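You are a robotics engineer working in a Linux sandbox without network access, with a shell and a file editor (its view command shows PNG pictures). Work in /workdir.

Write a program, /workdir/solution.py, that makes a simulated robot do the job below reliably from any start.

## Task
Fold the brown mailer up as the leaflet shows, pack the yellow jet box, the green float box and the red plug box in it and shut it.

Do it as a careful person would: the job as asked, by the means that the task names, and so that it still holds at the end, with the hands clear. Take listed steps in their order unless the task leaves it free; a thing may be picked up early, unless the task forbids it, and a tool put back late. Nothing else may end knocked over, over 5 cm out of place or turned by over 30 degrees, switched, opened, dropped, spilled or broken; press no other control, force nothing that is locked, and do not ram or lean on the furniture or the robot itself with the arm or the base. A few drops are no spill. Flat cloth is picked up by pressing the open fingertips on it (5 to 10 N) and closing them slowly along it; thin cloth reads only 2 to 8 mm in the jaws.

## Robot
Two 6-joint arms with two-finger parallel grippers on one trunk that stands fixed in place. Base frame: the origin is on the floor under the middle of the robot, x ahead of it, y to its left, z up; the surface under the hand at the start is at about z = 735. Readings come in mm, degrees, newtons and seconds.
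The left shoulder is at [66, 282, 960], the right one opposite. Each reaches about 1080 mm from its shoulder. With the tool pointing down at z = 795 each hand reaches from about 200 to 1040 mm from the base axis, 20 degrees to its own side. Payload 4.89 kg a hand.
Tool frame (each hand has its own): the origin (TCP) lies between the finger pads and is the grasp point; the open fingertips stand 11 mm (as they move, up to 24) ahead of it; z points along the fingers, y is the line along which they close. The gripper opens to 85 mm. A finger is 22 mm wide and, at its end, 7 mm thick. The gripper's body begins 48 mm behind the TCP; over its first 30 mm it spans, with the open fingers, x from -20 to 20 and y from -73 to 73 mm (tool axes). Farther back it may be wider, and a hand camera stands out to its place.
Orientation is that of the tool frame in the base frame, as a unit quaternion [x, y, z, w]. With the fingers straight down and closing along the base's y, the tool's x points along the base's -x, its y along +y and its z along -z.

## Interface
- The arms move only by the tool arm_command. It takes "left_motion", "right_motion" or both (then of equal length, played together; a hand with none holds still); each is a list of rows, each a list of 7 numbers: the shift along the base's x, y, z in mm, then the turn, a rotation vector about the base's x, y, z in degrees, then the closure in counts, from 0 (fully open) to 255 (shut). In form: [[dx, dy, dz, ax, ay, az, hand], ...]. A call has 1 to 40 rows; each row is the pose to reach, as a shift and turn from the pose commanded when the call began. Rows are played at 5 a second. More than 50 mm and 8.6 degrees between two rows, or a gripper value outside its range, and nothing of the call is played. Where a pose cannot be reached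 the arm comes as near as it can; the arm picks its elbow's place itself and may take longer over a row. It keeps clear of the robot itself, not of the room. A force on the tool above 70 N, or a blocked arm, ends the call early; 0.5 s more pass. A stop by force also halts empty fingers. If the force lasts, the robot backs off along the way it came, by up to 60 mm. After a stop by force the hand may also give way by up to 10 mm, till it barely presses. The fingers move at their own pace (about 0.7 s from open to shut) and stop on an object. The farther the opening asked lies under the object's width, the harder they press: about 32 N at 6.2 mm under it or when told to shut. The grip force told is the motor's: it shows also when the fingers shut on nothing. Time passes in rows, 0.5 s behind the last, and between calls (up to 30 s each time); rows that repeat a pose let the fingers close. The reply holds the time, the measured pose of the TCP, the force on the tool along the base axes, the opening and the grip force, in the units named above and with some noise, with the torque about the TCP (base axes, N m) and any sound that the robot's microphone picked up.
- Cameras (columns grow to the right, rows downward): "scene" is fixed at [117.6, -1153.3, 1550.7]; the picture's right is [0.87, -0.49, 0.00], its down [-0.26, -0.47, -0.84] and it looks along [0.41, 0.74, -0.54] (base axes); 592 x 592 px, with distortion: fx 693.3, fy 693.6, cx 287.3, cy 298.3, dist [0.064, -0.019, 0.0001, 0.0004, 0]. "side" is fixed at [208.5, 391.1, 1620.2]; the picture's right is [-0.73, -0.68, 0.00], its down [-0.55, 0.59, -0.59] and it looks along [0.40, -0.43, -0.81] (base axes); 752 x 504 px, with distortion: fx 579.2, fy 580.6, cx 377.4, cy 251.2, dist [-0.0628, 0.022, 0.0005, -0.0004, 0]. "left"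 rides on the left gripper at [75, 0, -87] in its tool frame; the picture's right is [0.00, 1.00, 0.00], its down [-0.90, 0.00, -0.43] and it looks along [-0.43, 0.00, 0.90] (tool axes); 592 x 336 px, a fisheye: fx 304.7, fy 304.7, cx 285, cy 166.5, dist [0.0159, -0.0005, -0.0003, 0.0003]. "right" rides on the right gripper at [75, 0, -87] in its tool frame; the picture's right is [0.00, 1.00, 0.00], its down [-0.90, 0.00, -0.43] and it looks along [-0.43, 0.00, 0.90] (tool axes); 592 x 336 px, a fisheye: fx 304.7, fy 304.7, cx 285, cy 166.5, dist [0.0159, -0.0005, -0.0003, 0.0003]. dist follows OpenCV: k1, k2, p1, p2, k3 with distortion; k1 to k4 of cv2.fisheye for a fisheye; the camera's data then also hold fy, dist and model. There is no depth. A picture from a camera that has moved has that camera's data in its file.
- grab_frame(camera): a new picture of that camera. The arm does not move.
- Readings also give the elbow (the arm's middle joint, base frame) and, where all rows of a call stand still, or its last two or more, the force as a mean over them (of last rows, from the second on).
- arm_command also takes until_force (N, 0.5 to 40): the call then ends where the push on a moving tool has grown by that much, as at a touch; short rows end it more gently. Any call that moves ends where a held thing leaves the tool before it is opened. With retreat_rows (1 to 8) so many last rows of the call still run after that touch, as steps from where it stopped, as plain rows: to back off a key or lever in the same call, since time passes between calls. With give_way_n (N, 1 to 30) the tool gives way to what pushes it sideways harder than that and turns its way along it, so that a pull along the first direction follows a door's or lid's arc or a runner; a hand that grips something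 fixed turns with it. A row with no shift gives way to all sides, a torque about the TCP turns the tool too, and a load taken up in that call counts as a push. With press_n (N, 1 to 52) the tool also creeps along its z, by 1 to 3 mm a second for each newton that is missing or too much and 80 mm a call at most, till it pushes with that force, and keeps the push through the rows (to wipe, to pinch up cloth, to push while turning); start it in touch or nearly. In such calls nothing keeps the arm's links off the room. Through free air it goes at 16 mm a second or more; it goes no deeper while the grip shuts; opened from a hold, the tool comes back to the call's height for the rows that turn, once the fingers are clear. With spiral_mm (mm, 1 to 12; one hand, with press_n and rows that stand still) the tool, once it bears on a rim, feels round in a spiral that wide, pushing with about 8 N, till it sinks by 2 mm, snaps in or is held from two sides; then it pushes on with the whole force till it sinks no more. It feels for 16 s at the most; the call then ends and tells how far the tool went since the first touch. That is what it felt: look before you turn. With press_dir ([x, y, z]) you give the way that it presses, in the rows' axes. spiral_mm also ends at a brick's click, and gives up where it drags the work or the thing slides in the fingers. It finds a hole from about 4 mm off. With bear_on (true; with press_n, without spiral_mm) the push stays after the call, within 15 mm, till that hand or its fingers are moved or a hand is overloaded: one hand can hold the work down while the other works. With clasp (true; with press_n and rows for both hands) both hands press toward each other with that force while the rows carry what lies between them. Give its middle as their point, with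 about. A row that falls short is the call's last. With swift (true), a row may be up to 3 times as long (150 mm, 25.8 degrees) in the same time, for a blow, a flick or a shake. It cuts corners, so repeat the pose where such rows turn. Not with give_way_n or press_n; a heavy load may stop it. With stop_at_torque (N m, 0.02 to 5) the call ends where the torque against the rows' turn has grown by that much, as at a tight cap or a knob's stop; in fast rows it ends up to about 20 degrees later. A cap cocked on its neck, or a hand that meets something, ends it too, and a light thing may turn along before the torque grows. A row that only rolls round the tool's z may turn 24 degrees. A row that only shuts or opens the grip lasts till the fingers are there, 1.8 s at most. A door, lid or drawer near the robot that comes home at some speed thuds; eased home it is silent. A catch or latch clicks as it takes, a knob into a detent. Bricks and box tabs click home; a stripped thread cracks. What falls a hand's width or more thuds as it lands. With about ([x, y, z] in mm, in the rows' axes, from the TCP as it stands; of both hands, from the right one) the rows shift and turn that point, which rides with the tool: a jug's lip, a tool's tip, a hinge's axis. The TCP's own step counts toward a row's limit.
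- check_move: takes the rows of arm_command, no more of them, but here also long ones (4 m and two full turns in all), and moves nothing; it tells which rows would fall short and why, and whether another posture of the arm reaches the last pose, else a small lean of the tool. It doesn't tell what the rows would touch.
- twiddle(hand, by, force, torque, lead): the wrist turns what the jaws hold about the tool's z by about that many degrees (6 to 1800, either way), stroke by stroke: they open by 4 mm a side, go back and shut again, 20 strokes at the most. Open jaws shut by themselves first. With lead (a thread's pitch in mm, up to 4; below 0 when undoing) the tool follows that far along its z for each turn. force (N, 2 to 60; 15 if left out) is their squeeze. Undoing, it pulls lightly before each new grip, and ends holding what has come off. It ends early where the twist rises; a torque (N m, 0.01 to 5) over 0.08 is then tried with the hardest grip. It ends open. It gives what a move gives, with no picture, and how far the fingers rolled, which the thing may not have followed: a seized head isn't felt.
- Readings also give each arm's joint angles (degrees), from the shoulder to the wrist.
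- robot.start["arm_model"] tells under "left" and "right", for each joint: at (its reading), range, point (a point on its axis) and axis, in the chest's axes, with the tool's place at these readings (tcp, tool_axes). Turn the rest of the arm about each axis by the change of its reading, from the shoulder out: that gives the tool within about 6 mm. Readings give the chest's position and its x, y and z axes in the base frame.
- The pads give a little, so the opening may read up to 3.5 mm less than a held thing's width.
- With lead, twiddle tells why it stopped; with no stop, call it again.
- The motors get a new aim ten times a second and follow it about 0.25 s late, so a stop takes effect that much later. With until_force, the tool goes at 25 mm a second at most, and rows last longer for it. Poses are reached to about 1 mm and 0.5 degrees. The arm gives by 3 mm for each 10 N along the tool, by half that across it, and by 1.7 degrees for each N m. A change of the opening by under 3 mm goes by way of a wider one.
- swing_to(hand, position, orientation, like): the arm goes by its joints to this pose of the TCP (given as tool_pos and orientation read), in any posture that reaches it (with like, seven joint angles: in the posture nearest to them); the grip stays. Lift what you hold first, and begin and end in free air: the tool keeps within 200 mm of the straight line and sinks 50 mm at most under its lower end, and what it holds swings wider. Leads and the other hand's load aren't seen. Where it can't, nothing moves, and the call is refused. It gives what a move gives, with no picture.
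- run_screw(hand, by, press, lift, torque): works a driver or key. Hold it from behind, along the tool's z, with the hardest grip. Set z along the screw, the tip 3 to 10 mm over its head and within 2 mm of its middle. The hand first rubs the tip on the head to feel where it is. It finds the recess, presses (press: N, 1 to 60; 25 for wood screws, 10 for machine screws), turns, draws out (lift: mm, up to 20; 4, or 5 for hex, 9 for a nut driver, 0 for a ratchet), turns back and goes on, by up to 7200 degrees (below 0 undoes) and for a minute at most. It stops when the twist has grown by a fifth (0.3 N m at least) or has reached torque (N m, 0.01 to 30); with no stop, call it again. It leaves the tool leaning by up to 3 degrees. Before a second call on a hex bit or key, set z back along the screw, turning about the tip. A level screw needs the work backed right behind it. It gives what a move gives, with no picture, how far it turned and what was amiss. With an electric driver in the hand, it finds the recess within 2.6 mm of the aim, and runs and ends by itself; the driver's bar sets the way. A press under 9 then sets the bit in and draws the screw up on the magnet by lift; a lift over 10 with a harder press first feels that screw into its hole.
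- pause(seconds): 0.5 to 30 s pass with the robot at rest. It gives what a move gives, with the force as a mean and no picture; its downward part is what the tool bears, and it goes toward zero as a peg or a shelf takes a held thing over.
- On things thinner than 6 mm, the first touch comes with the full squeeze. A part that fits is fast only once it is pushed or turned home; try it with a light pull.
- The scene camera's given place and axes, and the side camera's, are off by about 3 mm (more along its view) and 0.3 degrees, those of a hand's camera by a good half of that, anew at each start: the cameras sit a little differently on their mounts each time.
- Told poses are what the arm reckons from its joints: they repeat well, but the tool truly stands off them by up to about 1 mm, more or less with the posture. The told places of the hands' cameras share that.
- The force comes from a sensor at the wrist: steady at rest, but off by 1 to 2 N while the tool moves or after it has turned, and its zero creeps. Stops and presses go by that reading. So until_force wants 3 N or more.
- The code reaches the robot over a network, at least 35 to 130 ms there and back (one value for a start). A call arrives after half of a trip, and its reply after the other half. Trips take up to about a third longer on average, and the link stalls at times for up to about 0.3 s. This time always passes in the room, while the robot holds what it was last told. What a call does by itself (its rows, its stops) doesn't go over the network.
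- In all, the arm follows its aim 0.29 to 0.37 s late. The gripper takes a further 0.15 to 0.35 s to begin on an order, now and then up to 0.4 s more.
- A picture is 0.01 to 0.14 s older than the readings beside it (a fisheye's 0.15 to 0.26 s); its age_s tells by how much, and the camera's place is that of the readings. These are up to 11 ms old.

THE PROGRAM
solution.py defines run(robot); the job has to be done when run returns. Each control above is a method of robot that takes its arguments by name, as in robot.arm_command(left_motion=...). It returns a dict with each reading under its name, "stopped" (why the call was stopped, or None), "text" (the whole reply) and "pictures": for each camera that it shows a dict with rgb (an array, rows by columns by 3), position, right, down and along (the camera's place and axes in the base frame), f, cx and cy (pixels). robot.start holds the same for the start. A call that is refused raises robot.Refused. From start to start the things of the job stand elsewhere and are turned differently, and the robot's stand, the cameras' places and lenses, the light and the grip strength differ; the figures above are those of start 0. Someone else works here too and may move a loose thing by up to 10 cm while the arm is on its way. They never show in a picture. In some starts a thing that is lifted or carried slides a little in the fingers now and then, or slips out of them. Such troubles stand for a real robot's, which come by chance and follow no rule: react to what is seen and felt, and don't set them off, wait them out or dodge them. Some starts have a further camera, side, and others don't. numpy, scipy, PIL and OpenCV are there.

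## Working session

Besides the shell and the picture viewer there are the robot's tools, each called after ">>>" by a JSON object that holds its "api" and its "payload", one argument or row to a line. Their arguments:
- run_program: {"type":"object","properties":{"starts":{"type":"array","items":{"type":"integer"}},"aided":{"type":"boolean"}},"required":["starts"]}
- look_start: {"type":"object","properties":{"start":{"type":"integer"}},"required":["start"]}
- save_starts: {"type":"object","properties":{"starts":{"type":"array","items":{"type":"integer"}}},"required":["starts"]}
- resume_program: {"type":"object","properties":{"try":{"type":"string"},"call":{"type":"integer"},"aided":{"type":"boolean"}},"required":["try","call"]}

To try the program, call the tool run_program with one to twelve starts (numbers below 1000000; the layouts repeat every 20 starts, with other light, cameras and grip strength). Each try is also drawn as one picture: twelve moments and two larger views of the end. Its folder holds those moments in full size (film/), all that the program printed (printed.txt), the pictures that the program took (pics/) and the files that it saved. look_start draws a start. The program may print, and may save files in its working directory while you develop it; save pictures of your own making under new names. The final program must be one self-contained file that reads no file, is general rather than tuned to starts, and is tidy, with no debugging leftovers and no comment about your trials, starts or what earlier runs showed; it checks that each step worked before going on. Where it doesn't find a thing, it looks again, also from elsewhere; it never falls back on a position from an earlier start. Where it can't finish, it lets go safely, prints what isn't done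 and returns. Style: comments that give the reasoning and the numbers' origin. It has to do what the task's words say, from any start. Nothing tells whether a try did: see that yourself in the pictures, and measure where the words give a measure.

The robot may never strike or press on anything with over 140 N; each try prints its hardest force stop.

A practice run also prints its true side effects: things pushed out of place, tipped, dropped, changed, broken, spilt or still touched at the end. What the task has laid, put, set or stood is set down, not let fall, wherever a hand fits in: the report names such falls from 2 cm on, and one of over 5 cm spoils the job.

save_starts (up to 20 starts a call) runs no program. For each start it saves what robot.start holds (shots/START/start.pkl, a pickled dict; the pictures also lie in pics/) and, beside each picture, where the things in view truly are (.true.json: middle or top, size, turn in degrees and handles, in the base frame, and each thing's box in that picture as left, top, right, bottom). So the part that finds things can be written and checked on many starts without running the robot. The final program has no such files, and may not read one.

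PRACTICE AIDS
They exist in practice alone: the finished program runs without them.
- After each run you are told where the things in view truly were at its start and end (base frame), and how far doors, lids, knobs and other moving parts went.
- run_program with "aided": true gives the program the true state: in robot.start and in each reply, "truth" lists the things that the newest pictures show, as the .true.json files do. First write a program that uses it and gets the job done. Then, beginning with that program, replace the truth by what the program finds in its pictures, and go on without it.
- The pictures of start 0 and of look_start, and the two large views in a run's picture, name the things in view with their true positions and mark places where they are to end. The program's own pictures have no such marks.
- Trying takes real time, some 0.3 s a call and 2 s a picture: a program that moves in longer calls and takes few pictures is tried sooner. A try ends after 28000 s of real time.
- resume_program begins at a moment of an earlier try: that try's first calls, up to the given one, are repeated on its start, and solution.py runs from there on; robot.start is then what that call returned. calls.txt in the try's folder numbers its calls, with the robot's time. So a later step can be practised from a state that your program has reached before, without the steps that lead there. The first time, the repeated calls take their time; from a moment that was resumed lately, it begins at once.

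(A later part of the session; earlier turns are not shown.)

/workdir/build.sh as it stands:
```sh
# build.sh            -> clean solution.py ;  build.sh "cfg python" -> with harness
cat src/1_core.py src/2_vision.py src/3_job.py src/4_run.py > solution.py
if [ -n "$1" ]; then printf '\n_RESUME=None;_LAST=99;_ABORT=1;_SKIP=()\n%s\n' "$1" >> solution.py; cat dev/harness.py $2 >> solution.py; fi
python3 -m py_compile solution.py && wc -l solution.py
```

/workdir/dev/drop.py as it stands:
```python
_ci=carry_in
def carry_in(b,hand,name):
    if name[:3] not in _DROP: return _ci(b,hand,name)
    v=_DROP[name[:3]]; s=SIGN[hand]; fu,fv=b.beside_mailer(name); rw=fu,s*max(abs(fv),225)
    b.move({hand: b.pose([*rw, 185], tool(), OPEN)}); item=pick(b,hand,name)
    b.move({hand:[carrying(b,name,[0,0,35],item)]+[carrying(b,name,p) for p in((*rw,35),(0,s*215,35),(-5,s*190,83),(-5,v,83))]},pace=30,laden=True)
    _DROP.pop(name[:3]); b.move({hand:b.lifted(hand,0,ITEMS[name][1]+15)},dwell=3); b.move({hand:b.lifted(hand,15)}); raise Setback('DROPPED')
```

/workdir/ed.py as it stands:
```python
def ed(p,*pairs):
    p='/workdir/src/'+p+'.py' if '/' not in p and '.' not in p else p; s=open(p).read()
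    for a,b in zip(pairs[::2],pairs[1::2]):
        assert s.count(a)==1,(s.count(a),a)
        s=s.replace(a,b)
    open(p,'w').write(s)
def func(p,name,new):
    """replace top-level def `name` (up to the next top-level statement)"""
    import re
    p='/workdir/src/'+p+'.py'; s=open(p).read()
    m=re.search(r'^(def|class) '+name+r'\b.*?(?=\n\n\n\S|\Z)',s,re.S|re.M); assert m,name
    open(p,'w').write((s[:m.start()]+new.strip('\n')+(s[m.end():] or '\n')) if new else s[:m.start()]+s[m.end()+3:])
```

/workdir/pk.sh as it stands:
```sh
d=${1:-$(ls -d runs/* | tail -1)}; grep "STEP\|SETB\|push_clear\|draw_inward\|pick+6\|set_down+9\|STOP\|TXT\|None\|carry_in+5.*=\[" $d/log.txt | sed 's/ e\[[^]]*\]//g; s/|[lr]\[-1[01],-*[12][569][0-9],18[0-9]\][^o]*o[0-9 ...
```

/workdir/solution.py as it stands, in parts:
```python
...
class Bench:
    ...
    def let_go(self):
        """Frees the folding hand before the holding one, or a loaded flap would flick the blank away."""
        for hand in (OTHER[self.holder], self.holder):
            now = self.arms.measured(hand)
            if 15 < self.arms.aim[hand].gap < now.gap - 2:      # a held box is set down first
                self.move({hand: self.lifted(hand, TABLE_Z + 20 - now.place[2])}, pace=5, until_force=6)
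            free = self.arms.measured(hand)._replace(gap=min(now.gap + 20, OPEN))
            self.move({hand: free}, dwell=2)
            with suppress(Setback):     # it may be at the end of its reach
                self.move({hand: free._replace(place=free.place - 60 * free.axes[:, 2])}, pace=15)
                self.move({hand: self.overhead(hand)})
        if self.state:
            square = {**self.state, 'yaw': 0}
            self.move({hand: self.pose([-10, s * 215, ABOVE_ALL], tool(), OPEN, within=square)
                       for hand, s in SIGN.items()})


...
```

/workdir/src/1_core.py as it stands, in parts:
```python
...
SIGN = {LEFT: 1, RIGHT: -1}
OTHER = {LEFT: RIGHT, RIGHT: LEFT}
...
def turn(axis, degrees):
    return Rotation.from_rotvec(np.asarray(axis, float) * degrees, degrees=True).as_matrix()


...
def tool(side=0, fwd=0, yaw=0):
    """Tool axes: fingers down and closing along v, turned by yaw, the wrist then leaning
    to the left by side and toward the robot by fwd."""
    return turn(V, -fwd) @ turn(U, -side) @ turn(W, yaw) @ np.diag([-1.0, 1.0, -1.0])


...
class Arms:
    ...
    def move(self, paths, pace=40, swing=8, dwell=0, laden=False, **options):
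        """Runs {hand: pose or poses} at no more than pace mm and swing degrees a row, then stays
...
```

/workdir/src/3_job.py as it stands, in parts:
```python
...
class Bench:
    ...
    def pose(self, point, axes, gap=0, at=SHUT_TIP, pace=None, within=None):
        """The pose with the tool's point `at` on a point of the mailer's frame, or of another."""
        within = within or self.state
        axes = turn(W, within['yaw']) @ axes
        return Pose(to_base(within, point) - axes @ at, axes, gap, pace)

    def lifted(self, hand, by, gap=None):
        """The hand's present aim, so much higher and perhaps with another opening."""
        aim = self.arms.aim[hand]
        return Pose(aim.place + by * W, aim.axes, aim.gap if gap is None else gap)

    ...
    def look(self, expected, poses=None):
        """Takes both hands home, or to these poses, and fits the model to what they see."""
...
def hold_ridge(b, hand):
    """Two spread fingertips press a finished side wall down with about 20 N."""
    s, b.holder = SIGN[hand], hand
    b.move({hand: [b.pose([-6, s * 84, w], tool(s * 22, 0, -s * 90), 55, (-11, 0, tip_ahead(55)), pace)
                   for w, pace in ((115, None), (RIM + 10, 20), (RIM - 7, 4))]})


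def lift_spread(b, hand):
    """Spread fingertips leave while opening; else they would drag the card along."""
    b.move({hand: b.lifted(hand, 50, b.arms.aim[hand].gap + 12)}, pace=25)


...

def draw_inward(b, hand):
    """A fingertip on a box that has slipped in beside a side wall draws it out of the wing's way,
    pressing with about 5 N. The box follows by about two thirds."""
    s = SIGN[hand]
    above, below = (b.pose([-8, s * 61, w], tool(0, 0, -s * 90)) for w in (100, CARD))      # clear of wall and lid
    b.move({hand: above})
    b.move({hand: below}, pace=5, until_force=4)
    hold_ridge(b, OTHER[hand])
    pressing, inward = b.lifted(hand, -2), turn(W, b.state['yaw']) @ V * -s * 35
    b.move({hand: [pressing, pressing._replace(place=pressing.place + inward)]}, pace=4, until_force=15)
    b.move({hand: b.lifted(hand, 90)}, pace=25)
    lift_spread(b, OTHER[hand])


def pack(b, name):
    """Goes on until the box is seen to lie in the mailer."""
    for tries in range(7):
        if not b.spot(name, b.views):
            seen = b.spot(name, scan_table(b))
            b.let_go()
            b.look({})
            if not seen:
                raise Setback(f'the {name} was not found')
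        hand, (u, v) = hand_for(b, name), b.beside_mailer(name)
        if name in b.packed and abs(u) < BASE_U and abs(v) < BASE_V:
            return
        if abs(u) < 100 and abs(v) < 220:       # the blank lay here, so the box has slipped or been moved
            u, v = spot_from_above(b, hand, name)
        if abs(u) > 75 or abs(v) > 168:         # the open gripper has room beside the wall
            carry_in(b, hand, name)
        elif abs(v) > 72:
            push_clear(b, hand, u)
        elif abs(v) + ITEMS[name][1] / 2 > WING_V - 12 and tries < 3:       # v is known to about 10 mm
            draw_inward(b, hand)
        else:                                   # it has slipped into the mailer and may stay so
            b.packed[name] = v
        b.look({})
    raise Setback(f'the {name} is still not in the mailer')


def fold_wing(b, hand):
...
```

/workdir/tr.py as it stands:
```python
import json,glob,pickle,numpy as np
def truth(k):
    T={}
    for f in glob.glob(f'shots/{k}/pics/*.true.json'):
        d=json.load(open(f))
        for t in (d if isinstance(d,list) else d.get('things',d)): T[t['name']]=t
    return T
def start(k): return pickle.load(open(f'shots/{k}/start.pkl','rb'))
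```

```bash
cd /workdir && sh pk.sh
```

```text
STEP 9 pack the yellow jet box try 0 call 197
206 pick+6 t=424 |l[169,266,2] F[0,0,0] o44.4 yel=[752,371,744,180,0]
208 carry_in+5 t=430 |l[-5,68,85] F[0,0,-1] o59.9 yel=[598,147,760,-174,90]
SETBACK pack the yellow jet box DROPPED
STEP 9 pack the yellow jet box try 1 call 219
229 draw_inward+5 t=455 |l[-8,61,100] F[2,1,0] o0.0 
230 draw_inward+6 t=458 |l[-8,61,48] F[0,0,1] o0.0  STOP:the force on the 
232 draw_inward+9 t=465 |l[-8,26,47] F[1,-1,2] o0.0 yel=[600,129,760,-174,133]
233 draw_inward+10 t=467 |l[-9,27,136] F[0,0,0] o0.0 yel=[602,115,746,-174,180]
STEP 10 pack the green float box try 0 call 249
258 pick+6 t=497 |l[287,231,5] F[0,0,0] o49.2 gre=[873,346,747,1,0]
260 carry_in+5 t=503 |l[-5,60,88] F[0,0,0] o65.5 gre=[598,150,777,5,70]
SETBACK pack the green float box DROPPED
STEP 10 pack the green float box try 1 call 271
281 draw_inward+5 t=528 |l[-7,61,100] F[2,1,0] o0.0 
282 draw_inward+6 t=530 |l[-8,61,69] F[0,0,1] o0.0  STOP:he force on the  
284 draw_inward+9 t=538 |l[-7,25,71] F[0,0,8] o0.0 gre=[600,133,782,5,110]
285 draw_inward+10 t=539 |l[-8,26,158] F[0,0,0] o0.0 gre=[598,150,777,5,70]
299 draw_inward+5 t=556 |l[-8,61,100] F[0,0,0] o0.0 
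300 draw_inward+6 t=558 |l[-8,61,69] F[-1,0,2] o0.0  STOP:he force on the  
302 draw_inward+9 t=565 |l[-8,25,71] F[-1,0,9] o0.0 yel=[602,115,746,-174,180] gre=[600,133,782,5,110]
303 draw_inward+10 t=567 |l[-9,25,157] F[0,0,0] o0.0 yel=[602,114,747,-174,180] gre=[598,150,777,5,70]
317 draw_inward+5 t=583 |l[-7,61,100] F[0,0,0] o0.0 
318 draw_inward+6 t=586 |l[-7,61,69] F[0,0,1] o0.0  STOP:he force on the  yel=[603,114,746,-174,180] gre=[598,150,776,5,70]
320 draw_inward+9 t=593 |l[-7,25,71] F[-1,-1,8] o0.0 x=608 gre=[600,133,782,5,110]
321 draw_inward+10 t=594 |l[-8,26,157] F[0,0,0] o0.0 gre=[598,150,776,5,70]
SETBACK pack the green float box the green float box is still not in the mailer
STEP 10 pack the green float box try 2 call 383
393 draw_inward+5 t=663 |l[-8,61,100] F[1,0,0] o0.0 
394 draw_inward+6 t=665 |l[-8,61,69] F[0,0,1] o0.0  STOP:he force on the  
396 draw_inward+9 t=672 |l[-8,26,71] F[1,0,8] o0.0 gre=[600,133,782,5,110]
397 draw_inward+10 t=674 |l[-9,26,157] F[0,0,0] o0.0 yel=[603,114,747,-174,180] gre=[599,150,777,5,70]
411 draw_inward+5 t=690 |l[-8,61,100] F[0,0,0] o0.0 
412 draw_inward+6 t=692 |l[-8,61,68] F[0,0,1] o0.0  STOP:he force on the  yel=[603,113,746,-174,180] gre=[599,150,776,5,69]
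414 draw_inward+9 t=699 |l[-8,25,71] F[0,0,8] o0.0 gre=[601,132,782,5,110]
415 draw_inward+10 t=701 |l[-8,25,157] F[0,0,0] o0.0 gre=[599,150,776,5,69]
429 draw_inward+5 t=716 |l[-7,62,100] F[1,0,0] o0.0 
430 draw_inward+6 t=719 |l[-8,62,68] F[0,0,2] o0.0  STOP:he force on the  yel=[604,113,746,-174,180]
432 draw_inward+9 t=726 |l[-8,26,71] F[-1,0,10] o0.0 gre=[601,133,782,5,109]
433 draw_inward+10 t=728 |l[-9,27,157] F[1,0,0] o0.0 gre=[599,150,776,5,69]
SETBACK pack the green float box the green float box is still not in the mailer
STEP 10 pack the green float box try 3 call 495
505 draw_inward+5 t=796 |l[-7,61,100] F[0,0,0] o0.0 
506 draw_inward+6 t=798 |l[-8,61,68] F[0,0,2] o0.0  STOP:he force on the  yel=[604,112,746,-174,180]
508 draw_inward+9 t=806 |l[-7,25,71] F[-1,0,11] o0.0 gre=[601,133,782,5,109]
509 draw_inward+10 t=807 |l[-8,26,156] F[0,0,0] o0.0 gre=[600,150,776,5,69]
523 draw_inward+5 t=824 |l[-8,61,100] F[0,0,0] o0.0 
524 draw_inward+6 t=826 |l[-8,62,68] F[0,0,1] o0.0  STOP:he force on the  yel=[605,112,746,-174,180] gre=[600,150,775,5,68]
526 draw_inward+9 t=833 |l[-7,31,71] F[0,0,2] o0.0 |r[-5,-92,61] F[-1,3,0] o55.1 STOP:the force on the yel=[605,111,746,-174,180] gre=[602,134,781,5,99]
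527 draw_inward+10 t=835 |l[-7,31,161] F[0,0,0] o0.0 gre=[600,149,776,5,64]
541 draw_inward+5 t=851 |l[-8,61,100] F[0,0,0] o0.0 
542 draw_inward+6 t=854 |l[-7,61,68] F[0,0,1] o0.0  STOP:he force on the  gre=[600,148,775,5,63]
544 draw_inward+9 t=861 |l[-7,26,71] F[-1,1,10] o0.0 yel=[606,111,746,-174,180] gre=[602,131,781,5,103]
545 draw_inward+10 t=862 |l[-9,26,156] F[0,0,0] o0.0 gre=[601,148,775,5,63]
SETBACK pack the green float box the green float box is still not in the mailer
STEP 10 pack the green float box try 4 call 607
617 draw_inward+5 t=932 |l[-8,61,101] F[-1,1,0] o0.0 
618 draw_inward+6 t=935 |l[-8,61,67] F[1,0,1] o0.0  STOP:he force on the  yel=[606,110,746,-174,180] gre=[601,148,775,5,62]
620 draw_inward+9 t=942 |l[-8,26,71] F[0,1,12] o0.0 yel=[606,110,746,-174,180] gre=[603,131,781,5,102]
621 draw_inward+10 t=943 |l[-9,27,156] F[0,0,0] o0.0 yel=[606,110,747,-174,180] gre=[601,148,775,5,62]
635 draw_inward+5 t=959 |l[-8,61,100] F[0,0,0] o0.0 
636 draw_inward+6 t=962 |l[-8,61,67] F[0,0,0] o0.0  STOP:he force on the  yel=[606,109,746,-174,180] gre=[601,148,774,5,61]
638 draw_inward+9 t=969 |l[-8,26,70] F[-1,1,12] o0.0 yel=[607,109,746,-173,180] gre=[603,131,781,5,101]
639 draw_inward+10 t=970 |l[-9,26,155] F[0,0,0] o0.0 yel=[607,108,747,-173,180] gre=[601,147,775,5,61]
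653 draw_inward+5 t=987 |l[-8,61,100] F[0,0,0] o0.0 
654 draw_inward+6 t=989 |l[-8,61,66] F[0,0,1] o0.0  STOP:he force on the  yel=[607,108,746,-173,180] gre=[601,147,774,5,60]
656 draw_inward+9 t=997 |l[-7,26,70] F[-1,2,13] o0.0 yel=[607,107,746,-173,180] gre=[604,131,781,5,99]
657 draw_inward+10 t=998 |l[-9,26,154] F[0,0,0] o0.0 gre=[602,147,774,5,59]
STEP 11 pack the red plug box try 0 call 661
670 pick+6 t=1019 |r[67,-490,6] F[0,0,0] o21.8 red=[720,-391,746,62,0]
672 set_down+6 t=1029  |r[3,-31,9] F[0,0,1] o21.8 STOP: the force on th yel=[608,107,746,-173,180] red=[613,61,749,6,0]
673 set_down+9 t=1030 |r[3,-31,9] F[0,0,0] o29.2 y=91 yel=[607,111,746,-173,180] gre=[602,149,775,5,64]
STEP 12 fold the right wing try 0 call 678
STEP 13 fold the left wing try 0 call 689
STEP 14 fold the tuck try 0 call 700
STEP 15 shut the lid try 0 call 711
SETBACK shut the lid it stands 17 degrees open
```

```bash
cd /workdir && python3 - <<'E'
from ed import *
func('3_job','draw_inward','''
def draw_inward(b, hand):
    """A fingertip on a box that has slipped in beside a side wall draws it out of the wing's way,
    pressing with about 5 N. One that stands on edge is drawn by its height, so that it lies down."""
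    s = SIGN[hand]
    above, below = (b.pose([-8, s * 61, w], tool(0, 0, -s * 90)) for w in (100, 0))     # clear of wall and lid
    b.move({hand: above})
    b.move({hand: below}, pace=5, until_force=4)
    hold_ridge(b, OTHER[hand])
    pressing = b.lifted(hand, -2)
    inward = turn(W, b.state['yaw']) @ V * -s * np.clip(pressing.place[2] - below.place[2], 35, 60)
    b.move({hand: [pressing, pressing._replace(place=pressing.place + inward)]}, pace=4, until_force=20)
    b.move({hand: b.lifted(hand, 90)}, pace=25)
    lift_spread(b, OTHER[hand])
''')
ed('3_job',"""            b.packed[name] = v
        b.look({})
""","""            b.packed[name] = v
            b.look({})
            return
        b.look({})
""")
E
sed -n '/^def pack/,/^def fold_wing/p' src/3_job.py; sh build.sh "_ABORT=6;_LAST=99;_RESUME=('043_start40',9);_DROP={'yel':68,'gre':60}" dev/drop.py
```

```text
def pack(b, name):
    """Goes on until the box is seen to lie in the mailer."""
    for tries in range(7):
        if not b.spot(name, b.views):
            seen = b.spot(name, scan_table(b))
            b.let_go()
            b.look({})
            if not seen:
                raise Setback(f'the {name} was not found')
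        hand, (u, v) = hand_for(b, name), b.beside_mailer(name)
        if name in b.packed and abs(u) < BASE_U and abs(v) < BASE_V:
            return
        if abs(u) < 100 and abs(v) < 220:       # the blank lay here, so the box has slipped or been moved
            u, v = spot_from_above(b, hand, name)
        if abs(u) > 75 or abs(v) > 168:         # the open gripper has room beside the wall
            carry_in(b, hand, name)
        elif abs(v) > 72:
            push_clear(b, hand, u)
        elif abs(v) + ITEMS[name][1] / 2 > WING_V - 12 and tries < 3:       # v is known to about 10 mm
            draw_inward(b, hand)
        else:                                   # it has slipped into the mailer and may stay so
            b.packed[name] = v
            b.look({})
            return
        b.look({})
    raise Setback(f'the {name} is still not in the mailer')


def fold_wing(b, hand):
1394 solution.py
```

>>> {"api": "resume_program", "payload": {
  "try": "043_start40",
  "call": 197,
  "aided": true
}}

```text
start 40: the program ran to its end; ended at 738 s after 191 calls; force stops 0; side effects: jet kit box was dropped, not set down; yellow jet box was let fall 7 cm into its place; green float box was let fall 4 cm into its place; picture: runs/061_start40/film.png
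truly, at the start (base frame, mm): brown mailer middle [636.0, -62.0, 736.0], turned -79.0 degrees; yellow jet box middle [610.0, 318.0, 743.0], turned 139.0 degrees; brown mailer inside top [640.0, -62.0, 738.0], turned -79.0 degrees; green float box middle [765.0, 219.0, 747.0], turned -18.0 degrees; red plug box middle [721.0, -391.0, 746.0], turned 62.0 degrees; brown mailer right inner wall middle [671.0, -251.0, 736.0], turned to 0.0 degrees (shut 90.0, open 0.0); brown mailer right wall top middle [664.0, -217.0, 736.0], turned to 0.0 degrees (shut 90.0, open 0.0); brown mailer right outer wall middle [658.0, -181.0, 736.0], turned to -0.0 degrees (shut 90.0, open 0.0); brown mailer right front ear middle [572.0, -185.0, 736.0], turned to -0.0 degrees (shut 90.0, open 0.0); brown mailer right back ear middle [739.0, -154.0, 736.0], turned to 0.0 degrees (shut 90.0, open 0.0); brown mailer front wall middle [551.0, -78.0, 736.0], turned to 0.0 degrees (shut 90.0, open 0.0); mailer leaflet middle [903.0, -438.0, 868.0], turned -84.0 degrees; brown mailer right lid wing middle [823.0, -130.0, 736.0], turned to 0.0 degrees (shut 90.0, open 0.0); brown mailer left inner wall middle [601.0, 127.0, 736.0], turned to 0.0 degrees (shut 90.0, open 0.0); brown mailer back wall middle [721.0, -46.0, 736.0], turned to -0.0 degrees (shut 90.0, open 0.0); brown mailer left wall top middle [607.0, 92.0, 736.0], turned to 0.0 degrees (shut 90.0, open 0.0)
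truly, at the end (base frame, mm): brown mailer middle [608.0, 90.0, 736.0], turned -85.0 degrees; green float box middle [600.0, 114.0, 767.0], turned 6.0 degrees; red plug box middle [612.0, 60.0, 749.0], turned 5.0 degrees; brown mailer left wall top middle [600.0, 175.0, 801.0], turned to 93.6 degrees (shut 90.0, open 0.0); brown mailer right wall top middle [615.0, 5.0, 801.0], turned to 92.7 degrees (shut 90.0, open 0.0); brown mailer left outer wall middle [600.0, 178.0, 769.0], turned to 89.6 degrees (shut 90.0, open 0.0); brown mailer right outer wall middle [616.0, 2.0, 769.0], turned to 89.6 degrees (shut 90.0, open 0.0); brown mailer right lid wing middle [618.0, 14.0, 775.0], turned to 90.6 degrees (shut 90.0, open 0.0); brown mailer left inner wall middle [601.0, 171.0, 769.0], turned to 85.7 degrees (shut 90.0, open 0.0); brown mailer right inner wall middle [615.0, 9.0, 769.0], turned to 86.6 degrees (shut 90.0, open 0.0); brown mailer left back ear middle [631.0, 178.0, 768.0], turned to 89.5 degrees (shut 90.0, open 0.0); brown mailer lid middle [610.0, 90.0, 799.0], turned to 93.0 degrees (shut 90.0, open 0.0); brown mailer tuck flap middle [558.0, 86.0, 768.0], turned to 86.4 degrees (shut 90.0, open 0.0); brown mailer front wall middle [554.0, 85.0, 769.0], turned to 89.6 degrees (shut 90.0, open 0.0); brown mailer back wall middle [662.0, 95.0, 769.0], turned to 89.4 degrees (shut 90.0, open 0.0); mailer leaflet middle [903.0, -438.0, 868.0], turned -84.0 degrees
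truly, parts that move: brown mailer right inner wall turns from 90 (shut) to 0 (open) degrees: 0 at the start, 0 to 86.6 on the way, 86.6 at the end; brown mailer right wall top turns from 90 (shut) to 0 (open) degrees: 0 at the start, 0 to 92.8 on the way, 92.7 at the end; brown mailer right outer wall turns from 90 (shut) to 0 (open) degrees: -0 at the start, -0 to 89.7 on the way, 89.6 at the end; brown mailer right front ear turns from 90 (shut) to 0 (open) degrees: -0 at the start, -0 to -0 on the way, -0 at the end; brown mailer right back ear turns from 90 (shut) to 0 (open) degrees: 0 at the start, 0 to 89.5 on the way, 89.5 at the end; brown mailer front wall turns from 90 (shut) to 0 (open) degrees: 0 at the start, 0 to 89.7 on the way, 89.6 at the end; brown mailer right lid wing turns from 90 (shut) to 0 (open) degrees: 0 at the start, 0 to 160.2 on the way, 90.6 at the end; brown mailer left inner wall turns from 90 (shut) to 0 (open) degrees: 0 at the start, 0 to 85.7 on the way, 85.7 at the end
Could not pack the yellow jet box: DROPPED
Could not pack the green float box: DROPPED
Could not pack the red plug box: stopped in row 24 (right hand): the held thing left the tool; the commanded pose is now the measured one
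The mailer is folded, packed and shut.
```

```bash
cd /workdir && sh pk.sh | grep -v "draw_inward+5\|pick+6"
```

```text
STEP 9 pack the yellow jet box try 0 call 197
208 carry_in+5 t=431 |l[-5,68,85] F[0,0,0] o59.9 yel=[598,147,760,-174,90]
SETBACK pack the yellow jet box DROPPED
STEP 9 pack the yellow jet box try 1 call 219
230 draw_inward+6 t=459 |l[-8,61,48] F[0,0,0] o0.0  STOP:the force on the 
232 draw_inward+10 t=467 |l[-8,15,46] F[0,0,0] o0.0 yel=[601,116,746,-174,180]
233 draw_inward+11 t=469 |l[-8,16,137] F[0,0,-1] o0.0 
STEP 10 pack the green float box try 0 call 249
260 carry_in+5 t=505 |l[-5,60,88] F[0,0,-1] o65.5 gre=[597,150,777,5,69]
SETBACK pack the green float box DROPPED
STEP 10 pack the green float box try 1 call 271
282 draw_inward+6 t=532 |l[-8,61,69] F[0,1,2] o0.0  STOP:he force on the  yel=[601,115,746,-174,180]
284 draw_inward+10 t=541 |l[-8,1,67] F[0,0,0] o0.0 gre=[600,117,780,5,143]
285 draw_inward+11 t=543 |l[-8,1,157] F[0,0,0] o0.0 gre=[600,114,767,5,180]
STEP 11 pack the red plug box try 0 call 301
311 carry_in+9 t=580  |r[-5,-164,89] F[-1,-2,0] o17.0 STOP: the held thing  red=[643,-164,746,5,0]
SETBACK pack the red plug box stopped in row 24 (right hand): the held thing left the tool; the commanded pose is now the measured one
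STEP 11 pack the red plug box try 1 call 321
332 set_down+6 t=614  |r[3,-31,9] F[0,0,0] o21.8 STOP: the force on th red=[612,60,749,5,0]
333 set_down+9 t=616 |r[3,-31,9] F[0,0,0] o29.2 gre=[600,115,767,6,180]
STEP 12 fold the right wing try 0 call 338
STEP 13 fold the left wing try 0 call 349
STEP 14 fold the tuck try 0 call 360
STEP 15 shut the lid try 0 call 371
```

```bash
cd /workdir && python3 - <<'E'
from ed import *
ed('3_job',"< now.gap - 2:      # a held box","< now.gap - 3:      # a held box")
E
sh build.sh && python3 fake.py 2>&1 | tail -3; awk 'length>118' solution.py | wc -l; grep -c "_RESUME\|_DROP\|truth" solution.py; python3 -m pyflakes solution.py 2>&1 | head -3; cp solution.py bak/solution_062.py; rm -rf bak/src_062; cp -r src bak/src_062; diff bak/solution_055.py solution.py | grep -c '^[<>]'
```

```text
1300 solution.py
    s = SIGN[hand_for(b, YELLOW)] if name == YELLOW else np.copysign(1, b.packed[YELLOW])
                                                                        ~~~~~~~~^^^^^^^^
KeyError: 'yellow jet box'
0
0
python3.13: No module named pyflakes
51
```

>>> {"api": "run_program", "payload": {
  "starts": [4004,5002,5004,5005,5007,5008,5009,5014,5016,5017,5018,5019]
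}}

```text
start 4004: the program ran to its end; ended at 626 s after 303 calls; force stops 0; side effects: none; picture: runs/062_start4004/film.png
truly, at the start (base frame, mm): brown mailer middle [562.0, -25.0, 736.0], turned -94.0 degrees; yellow jet box middle [810.0, 238.0, 743.0], turned -166.0 degrees; brown mailer inside top [566.0, -26.0, 738.0], turned -94.0 degrees; green float box middle [646.0, 343.0, 747.0], turned 105.0 degrees; red plug box middle [647.0, -239.0, 746.0], turned 112.0 degrees; brown mailer left inner wall middle [576.0, 166.0, 736.0], turned to 0.0 degrees (shut 90.0, open 0.0); brown mailer right outer wall middle [553.0, -146.0, 736.0], turned to -0.0 degrees (shut 90.0, open 0.0); brown mailer left wall top middle [573.0, 131.0, 736.0], turned to 0.0 degrees (shut 90.0, open 0.0); brown mailer right wall top middle [550.0, -182.0, 736.0], turned to 0.0 degrees (shut 90.0, open 0.0); brown mailer left back ear middle [655.0, 77.0, 736.0], turned to 0.0 degrees (shut 90.0, open 0.0); brown mailer left lid wing middle [740.0, 63.0, 736.0], turned to 0.0 degrees (shut 90.0, open 0.0); brown mailer right inner wall middle [547.0, -217.0, 736.0], turned to 0.0 degrees (shut 90.0, open 0.0); brown mailer right front ear middle [469.0, -127.0, 736.0], turned to -0.0 degrees (shut 90.0, open 0.0); brown mailer right back ear middle [638.0, -140.0, 736.0], turned to 0.0 degrees (shut 90.0, open 0.0); brown mailer left outer wall middle [571.0, 95.0, 736.0], turned to -0.0 degrees (shut 90.0, open 0.0); brown mailer front wall middle [476.0, -19.0, 736.0], turned to -0.0 degrees (shut 90.0, open 0.0)
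truly, at the end (base frame, mm): brown mailer middle [568.0, 48.0, 736.0], turned -88.0 degrees; yellow jet box middle [571.0, 68.0, 746.0], turned -179.0 degrees; brown mailer inside top [572.0, 48.0, 738.0], turned -88.0 degrees; green float box middle [570.0, 76.0, 767.0], turned -178.0 degrees; red plug box middle [571.0, 17.0, 749.0], turned -178.0 degrees; brown mailer left wall top middle [565.0, 133.0, 801.0], turned to 93.3 degrees (shut 90.0, open 0.0); brown mailer right wall top middle [570.0, -37.0, 801.0], turned to 92.6 degrees (shut 90.0, open 0.0); brown mailer left outer wall middle [565.0, 136.0, 769.0], turned to 89.6 degrees (shut 90.0, open 0.0); brown mailer right outer wall middle [570.0, -41.0, 769.0], turned to 89.6 degrees (shut 90.0, open 0.0); brown mailer left lid wing middle [569.0, 125.0, 775.0], turned to 90.1 degrees (shut 90.0, open 0.0); brown mailer right lid wing middle [573.0, -29.0, 775.0], turned to 90.1 degrees (shut 90.0, open 0.0); brown mailer left front ear middle [535.0, 132.0, 768.0], turned to 89.5 degrees (shut 90.0, open 0.0); brown mailer left inner wall middle [565.0, 129.0, 769.0], turned to 86.1 degrees (shut 90.0, open 0.0); brown mailer right front ear middle [540.0, -38.0, 768.0], turned to 89.5 degrees (shut 90.0, open 0.0); brown mailer right inner wall middle [570.0, -33.0, 769.0], turned to 86.8 degrees (shut 90.0, open 0.0); brown mailer left back ear middle [596.0, 134.0, 768.0], turned to 89.5 degrees (shut 90.0, open 0.0)
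truly, parts that move: brown mailer left inner wall turns from 90 (shut) to 0 (open) degrees: 0 at the start, 0 to 101.5 on the way, 86.1 at the end; brown mailer right outer wall turns from 90 (shut) to 0 (open) degrees: -0 at the start, -0.1 to 90.4 on the way, 89.6 at the end; brown mailer left wall top turns from 90 (shut) to 0 (open) degrees: 0 at the start, -0.9 to 96.3 on the way, 93.3 at the end; brown mailer right wall top turns from 90 (shut) to 0 (open) degrees: 0 at the start, -0.9 to 92.7 on the way, 92.6 at the end; brown mailer left back ear turns from 90 (shut) to 0 (open) degrees: 0 at the start, -70.8 to 154.7 on the way, 89.5 at the end; brown mailer left lid wing turns from 90 (shut) to 0 (open) degrees: 0 at the start, 0 to 159.1 on the way, 90.1 at the end; brown mailer right inner wall turns from 90 (shut) to 0 (open) degrees: 0 at the start, 0 to 105.2 on the way, 86.8 at the end; brown mailer right front ear turns from 90 (shut) to 0 (open) degrees: -0 at the start, -73.6 to 159.6 on the way, 89.5 at the end
The mailer is folded, packed and shut.

start 5002: the program ran to its end; ended at 637 s after 311 calls; force stops 0; side effects: none; picture: runs/062_start5002/film.png
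truly, at the start (base frame, mm): brown mailer middle [700.0, 43.0, 736.0], turned -98.0 degrees; yellow jet box middle [862.0, 292.0, 743.0], turned 70.0 degrees; brown mailer inside top [704.0, 43.0, 738.0], turned -98.0 degrees; green float box middle [699.0, 459.0, 747.0], turned -29.0 degrees; red plug box middle [716.0, -252.0, 746.0], turned 12.0 degrees; brown mailer right inner wall middle [674.0, -147.0, 736.0], turned to 0.0 degrees (shut 90.0, open 0.0); brown mailer right wall top middle [679.0, -112.0, 736.0], turned to 0.0 degrees (shut 90.0, open 0.0); brown mailer right front ear middle [601.0, -53.0, 736.0], turned to -0.0 degrees (shut 90.0, open 0.0); brown mailer right outer wall middle [684.0, -77.0, 736.0], turned to -0.0 degrees (shut 90.0, open 0.0); brown mailer left inner wall middle [726.0, 233.0, 736.0], turned to 0.0 degrees (shut 90.0, open 0.0); brown mailer right back ear middle [770.0, -76.0, 736.0], turned to 0.0 degrees (shut 90.0, open 0.0); brown mailer left front ear middle [631.0, 162.0, 736.0], turned to -0.0 degrees (shut 90.0, open 0.0); brown mailer left wall top middle [722.0, 198.0, 736.0], turned to 0.0 degrees (shut 90.0, open 0.0); brown mailer front wall middle [615.0, 55.0, 736.0], turned to 0.0 degrees (shut 90.0, open 0.0); brown mailer left outer wall middle [717.0, 163.0, 736.0], turned to -0.0 degrees (shut 90.0, open 0.0); brown mailer back wall middle [786.0, 31.0, 736.0], turned to -0.0 degrees (shut 90.0, open 0.0)
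truly, at the end (base frame, mm): brown mailer middle [652.0, 120.0, 736.0], turned -93.0 degrees; yellow jet box middle [655.0, 141.0, 746.0], turned -3.0 degrees; brown mailer inside top [656.0, 120.0, 738.0], turned -93.0 degrees; green float box middle [656.0, 150.0, 767.0], turned -3.0 degrees; red plug box middle [654.0, 88.0, 749.0], turned -4.0 degrees; brown mailer left wall top middle [657.0, 205.0, 801.0], turned to 93.3 degrees (shut 90.0, open 0.0); brown mailer right wall top middle [648.0, 35.0, 801.0], turned to 90.7 degrees (shut 90.0, open 0.0); brown mailer left outer wall middle [657.0, 209.0, 769.0], turned to 89.6 degrees (shut 90.0, open 0.0); brown mailer right outer wall middle [648.0, 32.0, 769.0], turned to 89.6 degrees (shut 90.0, open 0.0); brown mailer left lid wing middle [658.0, 197.0, 775.0], turned to 90.2 degrees (shut 90.0, open 0.0); brown mailer right lid wing middle [650.0, 43.0, 775.0], turned to 90.3 degrees (shut 90.0, open 0.0); brown mailer left front ear middle [627.0, 207.0, 768.0], turned to 89.5 degrees (shut 90.0, open 0.0); brown mailer left inner wall middle [657.0, 202.0, 769.0], turned to 86.0 degrees (shut 90.0, open 0.0); brown mailer right inner wall middle [648.0, 39.0, 769.0], turned to 88.6 degrees (shut 90.0, open 0.0); brown mailer right front ear middle [618.0, 37.0, 768.0], turned to 89.5 degrees (shut 90.0, open 0.0); brown mailer left back ear middle [687.0, 204.0, 767.0], turned to 89.5 degrees (shut 90.0, open 0.0)
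truly, parts that move: brown mailer right inner wall turns from 90 (shut) to 0 (open) degrees: 0 at the start, 0 to 109.1 on the way, 88.6 at the end; brown mailer right wall top turns from 90 (shut) to 0 (open) degrees: 0 at the start, -0.8 to 93 on the way, 90.7 at the end; brown mailer right front ear turns from 90 (shut) to 0 (open) degrees: -0 at the start, -71.8 to 159.4 on the way, 89.5 at the end; brown mailer right outer wall turns from 90 (shut) to 0 (open) degrees: -0 at the start, -0 to 90.4 on the way, 89.6 at the end; brown mailer left inner wall turns from 90 (shut) to 0 (open) degrees: 0 at the start, 0 to 101.2 on the way, 86 at the end; brown mailer right back ear turns from 90 (shut) to 0 (open) degrees: 0 at the start, -70 to 153.9 on the way, 89.5 at the end; brown mailer left front ear turns from 90 (shut) to 0 (open) degrees: -0 at the start, -71.8 to 160.2 on the way, 89.5 at the end; brown mailer left wall top turns from 90 (shut) to 0 (open) degrees: 0 at the start, -0.8 to 96.4 on the way, 93.3 at the end
Could not lay the blank ready: the yellow jet box slipped out of the fingers
The mailer is folded, packed and shut.

start 5004: the program ran to its end; ended at 635 s after 300 calls; force stops 0; side effects: none; picture: runs/062_start5004/film.png
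truly, at the start (base frame, mm): brown mailer middle [562.0, -25.0, 736.0], turned -94.0 degrees; yellow jet box middle [810.0, 238.0, 743.0], turned -166.0 degrees; brown mailer inside top [566.0, -26.0, 738.0], turned -94.0 degrees; green float box middle [646.0, 343.0, 747.0], turned 105.0 degrees; red plug box middle [647.0, -239.0, 746.0], turned 112.0 degrees; brown mailer right back ear middle [638.0, -140.0, 736.0], turned to 0.0 degrees (shut 90.0, open 0.0); brown mailer right lid wing middle [725.0, -139.0, 736.0], turned to 0.0 degrees (shut 90.0, open 0.0); brown mailer right wall top middle [550.0, -182.0, 736.0], turned to 0.0 degrees (shut 90.0, open 0.0); brown mailer right outer wall middle [553.0, -146.0, 736.0], turned to -0.0 degrees (shut 90.0, open 0.0); brown mailer right inner wall middle [547.0, -217.0, 736.0], turned to 0.0 degrees (shut 90.0, open 0.0); brown mailer back wall middle [648.0, -32.0, 736.0], turned to -0.0 degrees (shut 90.0, open 0.0); brown mailer lid middle [733.0, -38.0, 736.0], turned to -0.0 degrees (shut 90.0, open 0.0); brown mailer right front ear middle [469.0, -127.0, 736.0], turned to -0.0 degrees (shut 90.0, open 0.0); brown mailer tuck flap middle [813.0, -44.0, 736.0], turned to -0.0 degrees (shut 90.0, open 0.0); brown mailer front wall middle [476.0, -19.0, 736.0], turned to -0.0 degrees (shut 90.0, open 0.0); mailer leaflet middle [877.0, -389.0, 868.0], turned -94.0 degrees
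truly, at the end (base frame, mm): brown mailer middle [564.0, 42.0, 736.0], turned -89.0 degrees; yellow jet box middle [566.0, 64.0, 746.0], turned -177.0 degrees; brown mailer inside top [568.0, 43.0, 738.0], turned -89.0 degrees; red plug box middle [567.0, 12.0, 749.0], turned -178.0 degrees; brown mailer left wall top middle [562.0, 128.0, 801.0], turned to 92.6 degrees (shut 90.0, open 0.0); brown mailer right wall top middle [566.0, -43.0, 801.0], turned to 92.7 degrees (shut 90.0, open 0.0); brown mailer left outer wall middle [561.0, 131.0, 769.0], turned to 89.6 degrees (shut 90.0, open 0.0); brown mailer left lid wing middle [563.0, 119.0, 775.0], turned to 90.2 degrees (shut 90.0, open 0.0); brown mailer right outer wall middle [566.0, -46.0, 769.0], turned to 89.6 degrees (shut 90.0, open 0.0); brown mailer left front ear middle [531.0, 127.0, 768.0], turned to 89.5 degrees (shut 90.0, open 0.0); brown mailer left inner wall middle [562.0, 124.0, 769.0], turned to 86.7 degrees (shut 90.0, open 0.0); brown mailer right lid wing middle [567.0, -34.0, 775.0], turned to 91.4 degrees (shut 90.0, open 0.0); brown mailer right front ear middle [535.0, -43.0, 768.0], turned to 89.5 degrees (shut 90.0, open 0.0); brown mailer right inner wall middle [566.0, -39.0, 769.0], turned to 86.7 degrees (shut 90.0, open 0.0); brown mailer left back ear middle [591.0, 128.0, 767.0], turned to 89.5 degrees (shut 90.0, open 0.0); brown mailer right back ear middle [595.0, -42.0, 767.0], turned to 89.5 degrees (shut 90.0, open 0.0)
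truly, parts that move: brown mailer right back ear turns from 90 (shut) to 0 (open) degrees: 0 at the start, -72.5 to 155.7 on the way, 89.5 at the end; brown mailer right lid wing turns from 90 (shut) to 0 (open) degrees: 0 at the start, 0 to 161.3 on the way, 91.4 at the end; brown mailer right wall top turns from 90 (shut) to 0 (open) degrees: 0 at the start, -0.9 to 93.2 on the way, 92.7 at the end; brown mailer right outer wall turns from 90 (shut) to 0 (open) degrees: -0 at the start, -0 to 90.4 on the way, 89.6 at the end; brown mailer right inner wall turns from 90 (shut) to 0 (open) degrees: 0 at the start, 0 to 136.4 on the way, 86.7 at the end; brown mailer back wall turns from 90 (shut) to 0 (open) degrees: -0 at the start, -0 to 161.3 on the way, 91.2 at the end; brown mailer lid turns from 90 (shut) to 0 (open) degrees: -0 at the start, -43.1 to 91.4 on the way, 91.3 at the end; brown mailer right front ear turns from 90 (shut) to 0 (open) degrees: -0 at the start, -73 to 157.6 on the way, 89.5 at the end
The mailer is folded, packed and shut.

start 5005: the program ran to its end; ended at 643 s after 313 calls; force stops 0; side effects: none; picture: runs/062_start5005/film.png
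truly, at the start (base frame, mm): brown mailer middle [621.0, 161.0, 736.0], turned -134.0 degrees; yellow jet box middle [486.0, 317.0, 743.0], turned -45.0 degrees; brown mailer inside top [624.0, 158.0, 738.0], turned -134.0 degrees; green float box middle [640.0, 396.0, 747.0], turned -118.0 degrees; red plug box middle [552.0, -269.0, 746.0], turned 122.0 degrees; brown mailer left front ear middle [637.0, 298.0, 736.0], turned to -0.0 degrees (shut 90.0, open 0.0); brown mailer front wall middle [560.0, 221.0, 736.0], turned to 0.0 degrees (shut 90.0, open 0.0); brown mailer right lid wing middle [673.0, -32.0, 736.0], turned to 0.0 degrees (shut 90.0, open 0.0); brown mailer right back ear middle [606.0, 23.0, 736.0], turned to 0.0 degrees (shut 90.0, open 0.0); mailer leaflet middle [741.0, -347.0, 868.0], turned -89.0 degrees; brown mailer left outer wall middle [706.0, 247.0, 736.0], turned to -0.0 degrees (shut 90.0, open 0.0); brown mailer left wall top middle [731.0, 272.0, 736.0], turned to 0.0 degrees (shut 90.0, open 0.0); brown mailer right inner wall middle [487.0, 23.0, 736.0], turned to 0.0 degrees (shut 90.0, open 0.0); brown mailer left inner wall middle [756.0, 298.0, 736.0], turned to 0.0 degrees (shut 90.0, open 0.0); brown mailer right wall top middle [511.0, 49.0, 736.0], turned to 0.0 degrees (shut 90.0, open 0.0); brown mailer right front ear middle [484.0, 143.0, 736.0], turned to -0.0 degrees (shut 90.0, open 0.0)
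truly, at the end (base frame, mm): brown mailer middle [483.0, 94.0, 736.0], turned -92.0 degrees; yellow jet box middle [487.0, 114.0, 746.0], turned -2.0 degrees; brown mailer inside top [487.0, 93.0, 738.0], turned -92.0 degrees; green float box middle [487.0, 122.0, 767.0], turned 178.0 degrees; red plug box middle [485.0, 63.0, 749.0], turned 178.0 degrees; brown mailer left wall top middle [485.0, 179.0, 801.0], turned to 91.5 degrees (shut 90.0, open 0.0); brown mailer right wall top middle [480.0, 8.0, 801.0], turned to 90.7 degrees (shut 90.0, open 0.0); brown mailer left outer wall middle [485.0, 182.0, 769.0], turned to 89.6 degrees (shut 90.0, open 0.0); brown mailer left lid wing middle [488.0, 170.0, 775.0], turned to 90.7 degrees (shut 90.0, open 0.0); brown mailer right outer wall middle [480.0, 5.0, 769.0], turned to 89.6 degrees (shut 90.0, open 0.0); brown mailer left inner wall middle [485.0, 175.0, 769.0], turned to 87.9 degrees (shut 90.0, open 0.0); brown mailer left front ear middle [455.0, 180.0, 768.0], turned to 89.5 degrees (shut 90.0, open 0.0); brown mailer right lid wing middle [483.0, 17.0, 775.0], turned to 90.2 degrees (shut 90.0, open 0.0); brown mailer right inner wall middle [480.0, 12.0, 769.0], turned to 88.7 degrees (shut 90.0, open 0.0); brown mailer right front ear middle [450.0, 9.0, 768.0], turned to 89.5 degrees (shut 90.0, open 0.0); brown mailer left back ear middle [515.0, 178.0, 768.0], turned to 89.5 degrees (shut 90.0, open 0.0)
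truly, parts that move: brown mailer left front ear turns from 90 (shut) to 0 (open) degrees: -0 at the start, -74.3 to 160.4 on the way, 89.5 at the end; brown mailer front wall turns from 90 (shut) to 0 (open) degrees: 0 at the start, 0 to 161.9 on the way, 89.5 at the end; brown mailer right lid wing turns from 90 (shut) to 0 (open) degrees: 0 at the start, 0 to 159.4 on the way, 90.2 at the end; brown mailer right back ear turns from 90 (shut) to 0 (open) degrees: 0 at the start, -74.2 to 154.7 on the way, 89.5 at the end; brown mailer left outer wall turns from 90 (shut) to 0 (open) degrees: -0 at the start, -0 to 90.4 on the way, 89.6 at the end; brown mailer left wall top turns from 90 (shut) to 0 (open) degrees: 0 at the start, -1 to 91.8 on the way, 91.5 at the end; brown mailer right inner wall turns from 90 (shut) to 0 (open) degrees: 0 at the start, 0 to 121.9 on the way, 88.7 at the end; brown mailer left inner wall turns from 90 (shut) to 0 (open) degrees: 0 at the start, 0 to 133.8 on the way, 87.9 at the end
The mailer is folded, packed and shut.

start 5007: the program ran to its end; ended at 772 s after 361 calls; force stops 0; side effects: none; picture: runs/062_start5007/film.png
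truly, at the start (base frame, mm): brown mailer middle [640.0, -17.0, 736.0], turned 141.0 degrees; yellow jet box middle [795.0, 95.0, 743.0], turned -68.0 degrees; brown mailer inside top [638.0, -20.0, 738.0], turned 141.0 degrees; green float box middle [558.0, 214.0, 747.0], turned -176.0 degrees; red plug box middle [554.0, -410.0, 746.0], turned -62.0 degrees; brown mailer left lid wing middle [611.0, -214.0, 736.0], turned to 0.0 degrees (shut 90.0, open 0.0); brown mailer lid middle [533.0, -151.0, 736.0], turned to -0.0 degrees (shut 90.0, open 0.0); brown mailer left back ear middle [671.0, -152.0, 736.0], turned to 0.0 degrees (shut 90.0, open 0.0); brown mailer tuck flap middle [482.0, -214.0, 736.0], turned to -0.0 degrees (shut 90.0, open 0.0); brown mailer back wall middle [586.0, -85.0, 736.0], turned to -0.0 degrees (shut 90.0, open 0.0); brown mailer right front ear middle [609.0, 117.0, 736.0], turned to -0.0 degrees (shut 90.0, open 0.0); brown mailer right wall top middle [518.0, 81.0, 736.0], turned to 0.0 degrees (shut 90.0, open 0.0); brown mailer right outer wall middle [546.0, 59.0, 736.0], turned to -0.0 degrees (shut 90.0, open 0.0); brown mailer left outer wall middle [734.0, -93.0, 736.0], turned to -0.0 degrees (shut 90.0, open 0.0); brown mailer right inner wall middle [490.0, 103.0, 736.0], turned to 0.0 degrees (shut 90.0, open 0.0); brown mailer left wall top middle [762.0, -116.0, 736.0], turned to 0.0 degrees (shut 90.0, open 0.0)
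truly, at the end (base frame, mm): brown mailer middle [523.0, -3.0, 736.0], turned -91.0 degrees; yellow jet box middle [525.0, 17.0, 746.0], turned -1.0 degrees; brown mailer inside top [527.0, -3.0, 738.0], turned -91.0 degrees; green float box middle [526.0, 25.0, 767.0], turned 180.0 degrees; red plug box middle [524.0, -34.0, 749.0], turned -2.0 degrees; brown mailer right wall top middle [521.0, -88.0, 801.0], turned to 92.3 degrees (shut 90.0, open 0.0); brown mailer left wall top middle [525.0, 82.0, 801.0], turned to 92.0 degrees (shut 90.0, open 0.0); brown mailer right outer wall middle [521.0, -92.0, 769.0], turned to 89.6 degrees (shut 90.0, open 0.0); brown mailer left outer wall middle [525.0, 85.0, 769.0], turned to 89.6 degrees (shut 90.0, open 0.0); brown mailer right lid wing middle [524.0, -80.0, 775.0], turned to 89.9 degrees (shut 90.0, open 0.0); brown mailer left lid wing middle [528.0, 74.0, 775.0], turned to 90.9 degrees (shut 90.0, open 0.0); brown mailer right front ear middle [491.0, -87.0, 768.0], turned to 89.5 degrees (shut 90.0, open 0.0); brown mailer right inner wall middle [522.0, -84.0, 769.0], turned to 87.1 degrees (shut 90.0, open 0.0); brown mailer left inner wall middle [525.0, 78.0, 769.0], turned to 87.4 degrees (shut 90.0, open 0.0); brown mailer left front ear middle [495.0, 83.0, 768.0], turned to 89.5 degrees (shut 90.0, open 0.0); brown mailer right back ear middle [552.0, -89.0, 768.0], turned to 89.5 degrees (shut 90.0, open 0.0)
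truly, parts that move: brown mailer left lid wing turns from 90 (shut) to 0 (open) degrees: 0 at the start, 0 to 160.5 on the way, 90.9 at the end; brown mailer lid turns from 90 (shut) to 0 (open) degrees: -0 at the start, -43.2 to 92.6 on the way, 92.6 at the end; brown mailer left back ear turns from 90 (shut) to 0 (open) degrees: 0 at the start, -70.2 to 155.8 on the way, 89.5 at the end; brown mailer tuck flap turns from 90 (shut) to 0 (open) degrees: -0 at the start, -11.3 to 119.9 on the way, 86.9 at the end; brown mailer back wall turns from 90 (shut) to 0 (open) degrees: -0 at the start, -0 to 160.7 on the way, 89.9 at the end; brown mailer right front ear turns from 90 (shut) to 0 (open) degrees: -0 at the start, -75 to 160.3 on the way, 89.5 at the end; brown mailer right wall top turns from 90 (shut) to 0 (open) degrees: 0 at the start, -0.9 to 92.5 on the way, 92.3 at the end; brown mailer right outer wall turns from 90 (shut) to 0 (open) degrees: -0 at the start, -0 to 90.4 on the way, 89.6 at the end
The mailer is folded, packed and shut.

start 5008: the program ran to its end; ended at 580 s after 279 calls; force stops 0; side effects: none; picture: runs/062_start5008/film.png
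truly, at the start (base frame, mm): brown mailer middle [612.0, -107.0, 736.0], turned -86.0 degrees; yellow jet box middle [626.0, 184.0, 743.0], turned -65.0 degrees; brown mailer inside top [616.0, -106.0, 738.0], turned -86.0 degrees; green float box middle [832.0, 306.0, 747.0], turned 103.0 degrees; red plug box middle [571.0, -453.0, 746.0], turned 82.0 degrees; brown mailer left inner wall middle [600.0, 85.0, 736.0], turned to 0.0 degrees (shut 90.0, open 0.0); brown mailer left wall top middle [602.0, 50.0, 736.0], turned to 0.0 degrees (shut 90.0, open 0.0); brown mailer left outer wall middle [605.0, 14.0, 736.0], turned to -0.0 degrees (shut 90.0, open 0.0); brown mailer right inner wall middle [625.0, -298.0, 736.0], turned to 0.0 degrees (shut 90.0, open 0.0); brown mailer right wall top middle [623.0, -263.0, 736.0], turned to 0.0 degrees (shut 90.0, open 0.0); brown mailer left back ear middle [690.0, 7.0, 736.0], turned to 0.0 degrees (shut 90.0, open 0.0); brown mailer right front ear middle [535.0, -221.0, 736.0], turned to -0.0 degrees (shut 90.0, open 0.0); brown mailer right outer wall middle [620.0, -227.0, 736.0], turned to -0.0 degrees (shut 90.0, open 0.0); brown mailer left front ear middle [520.0, -4.0, 736.0], turned to -0.0 degrees (shut 90.0, open 0.0); brown mailer left lid wing middle [777.0, 5.0, 736.0], turned to 0.0 degrees (shut 90.0, open 0.0); brown mailer right back ear middle [704.0, -210.0, 736.0], turned to 0.0 degrees (shut 90.0, open 0.0)
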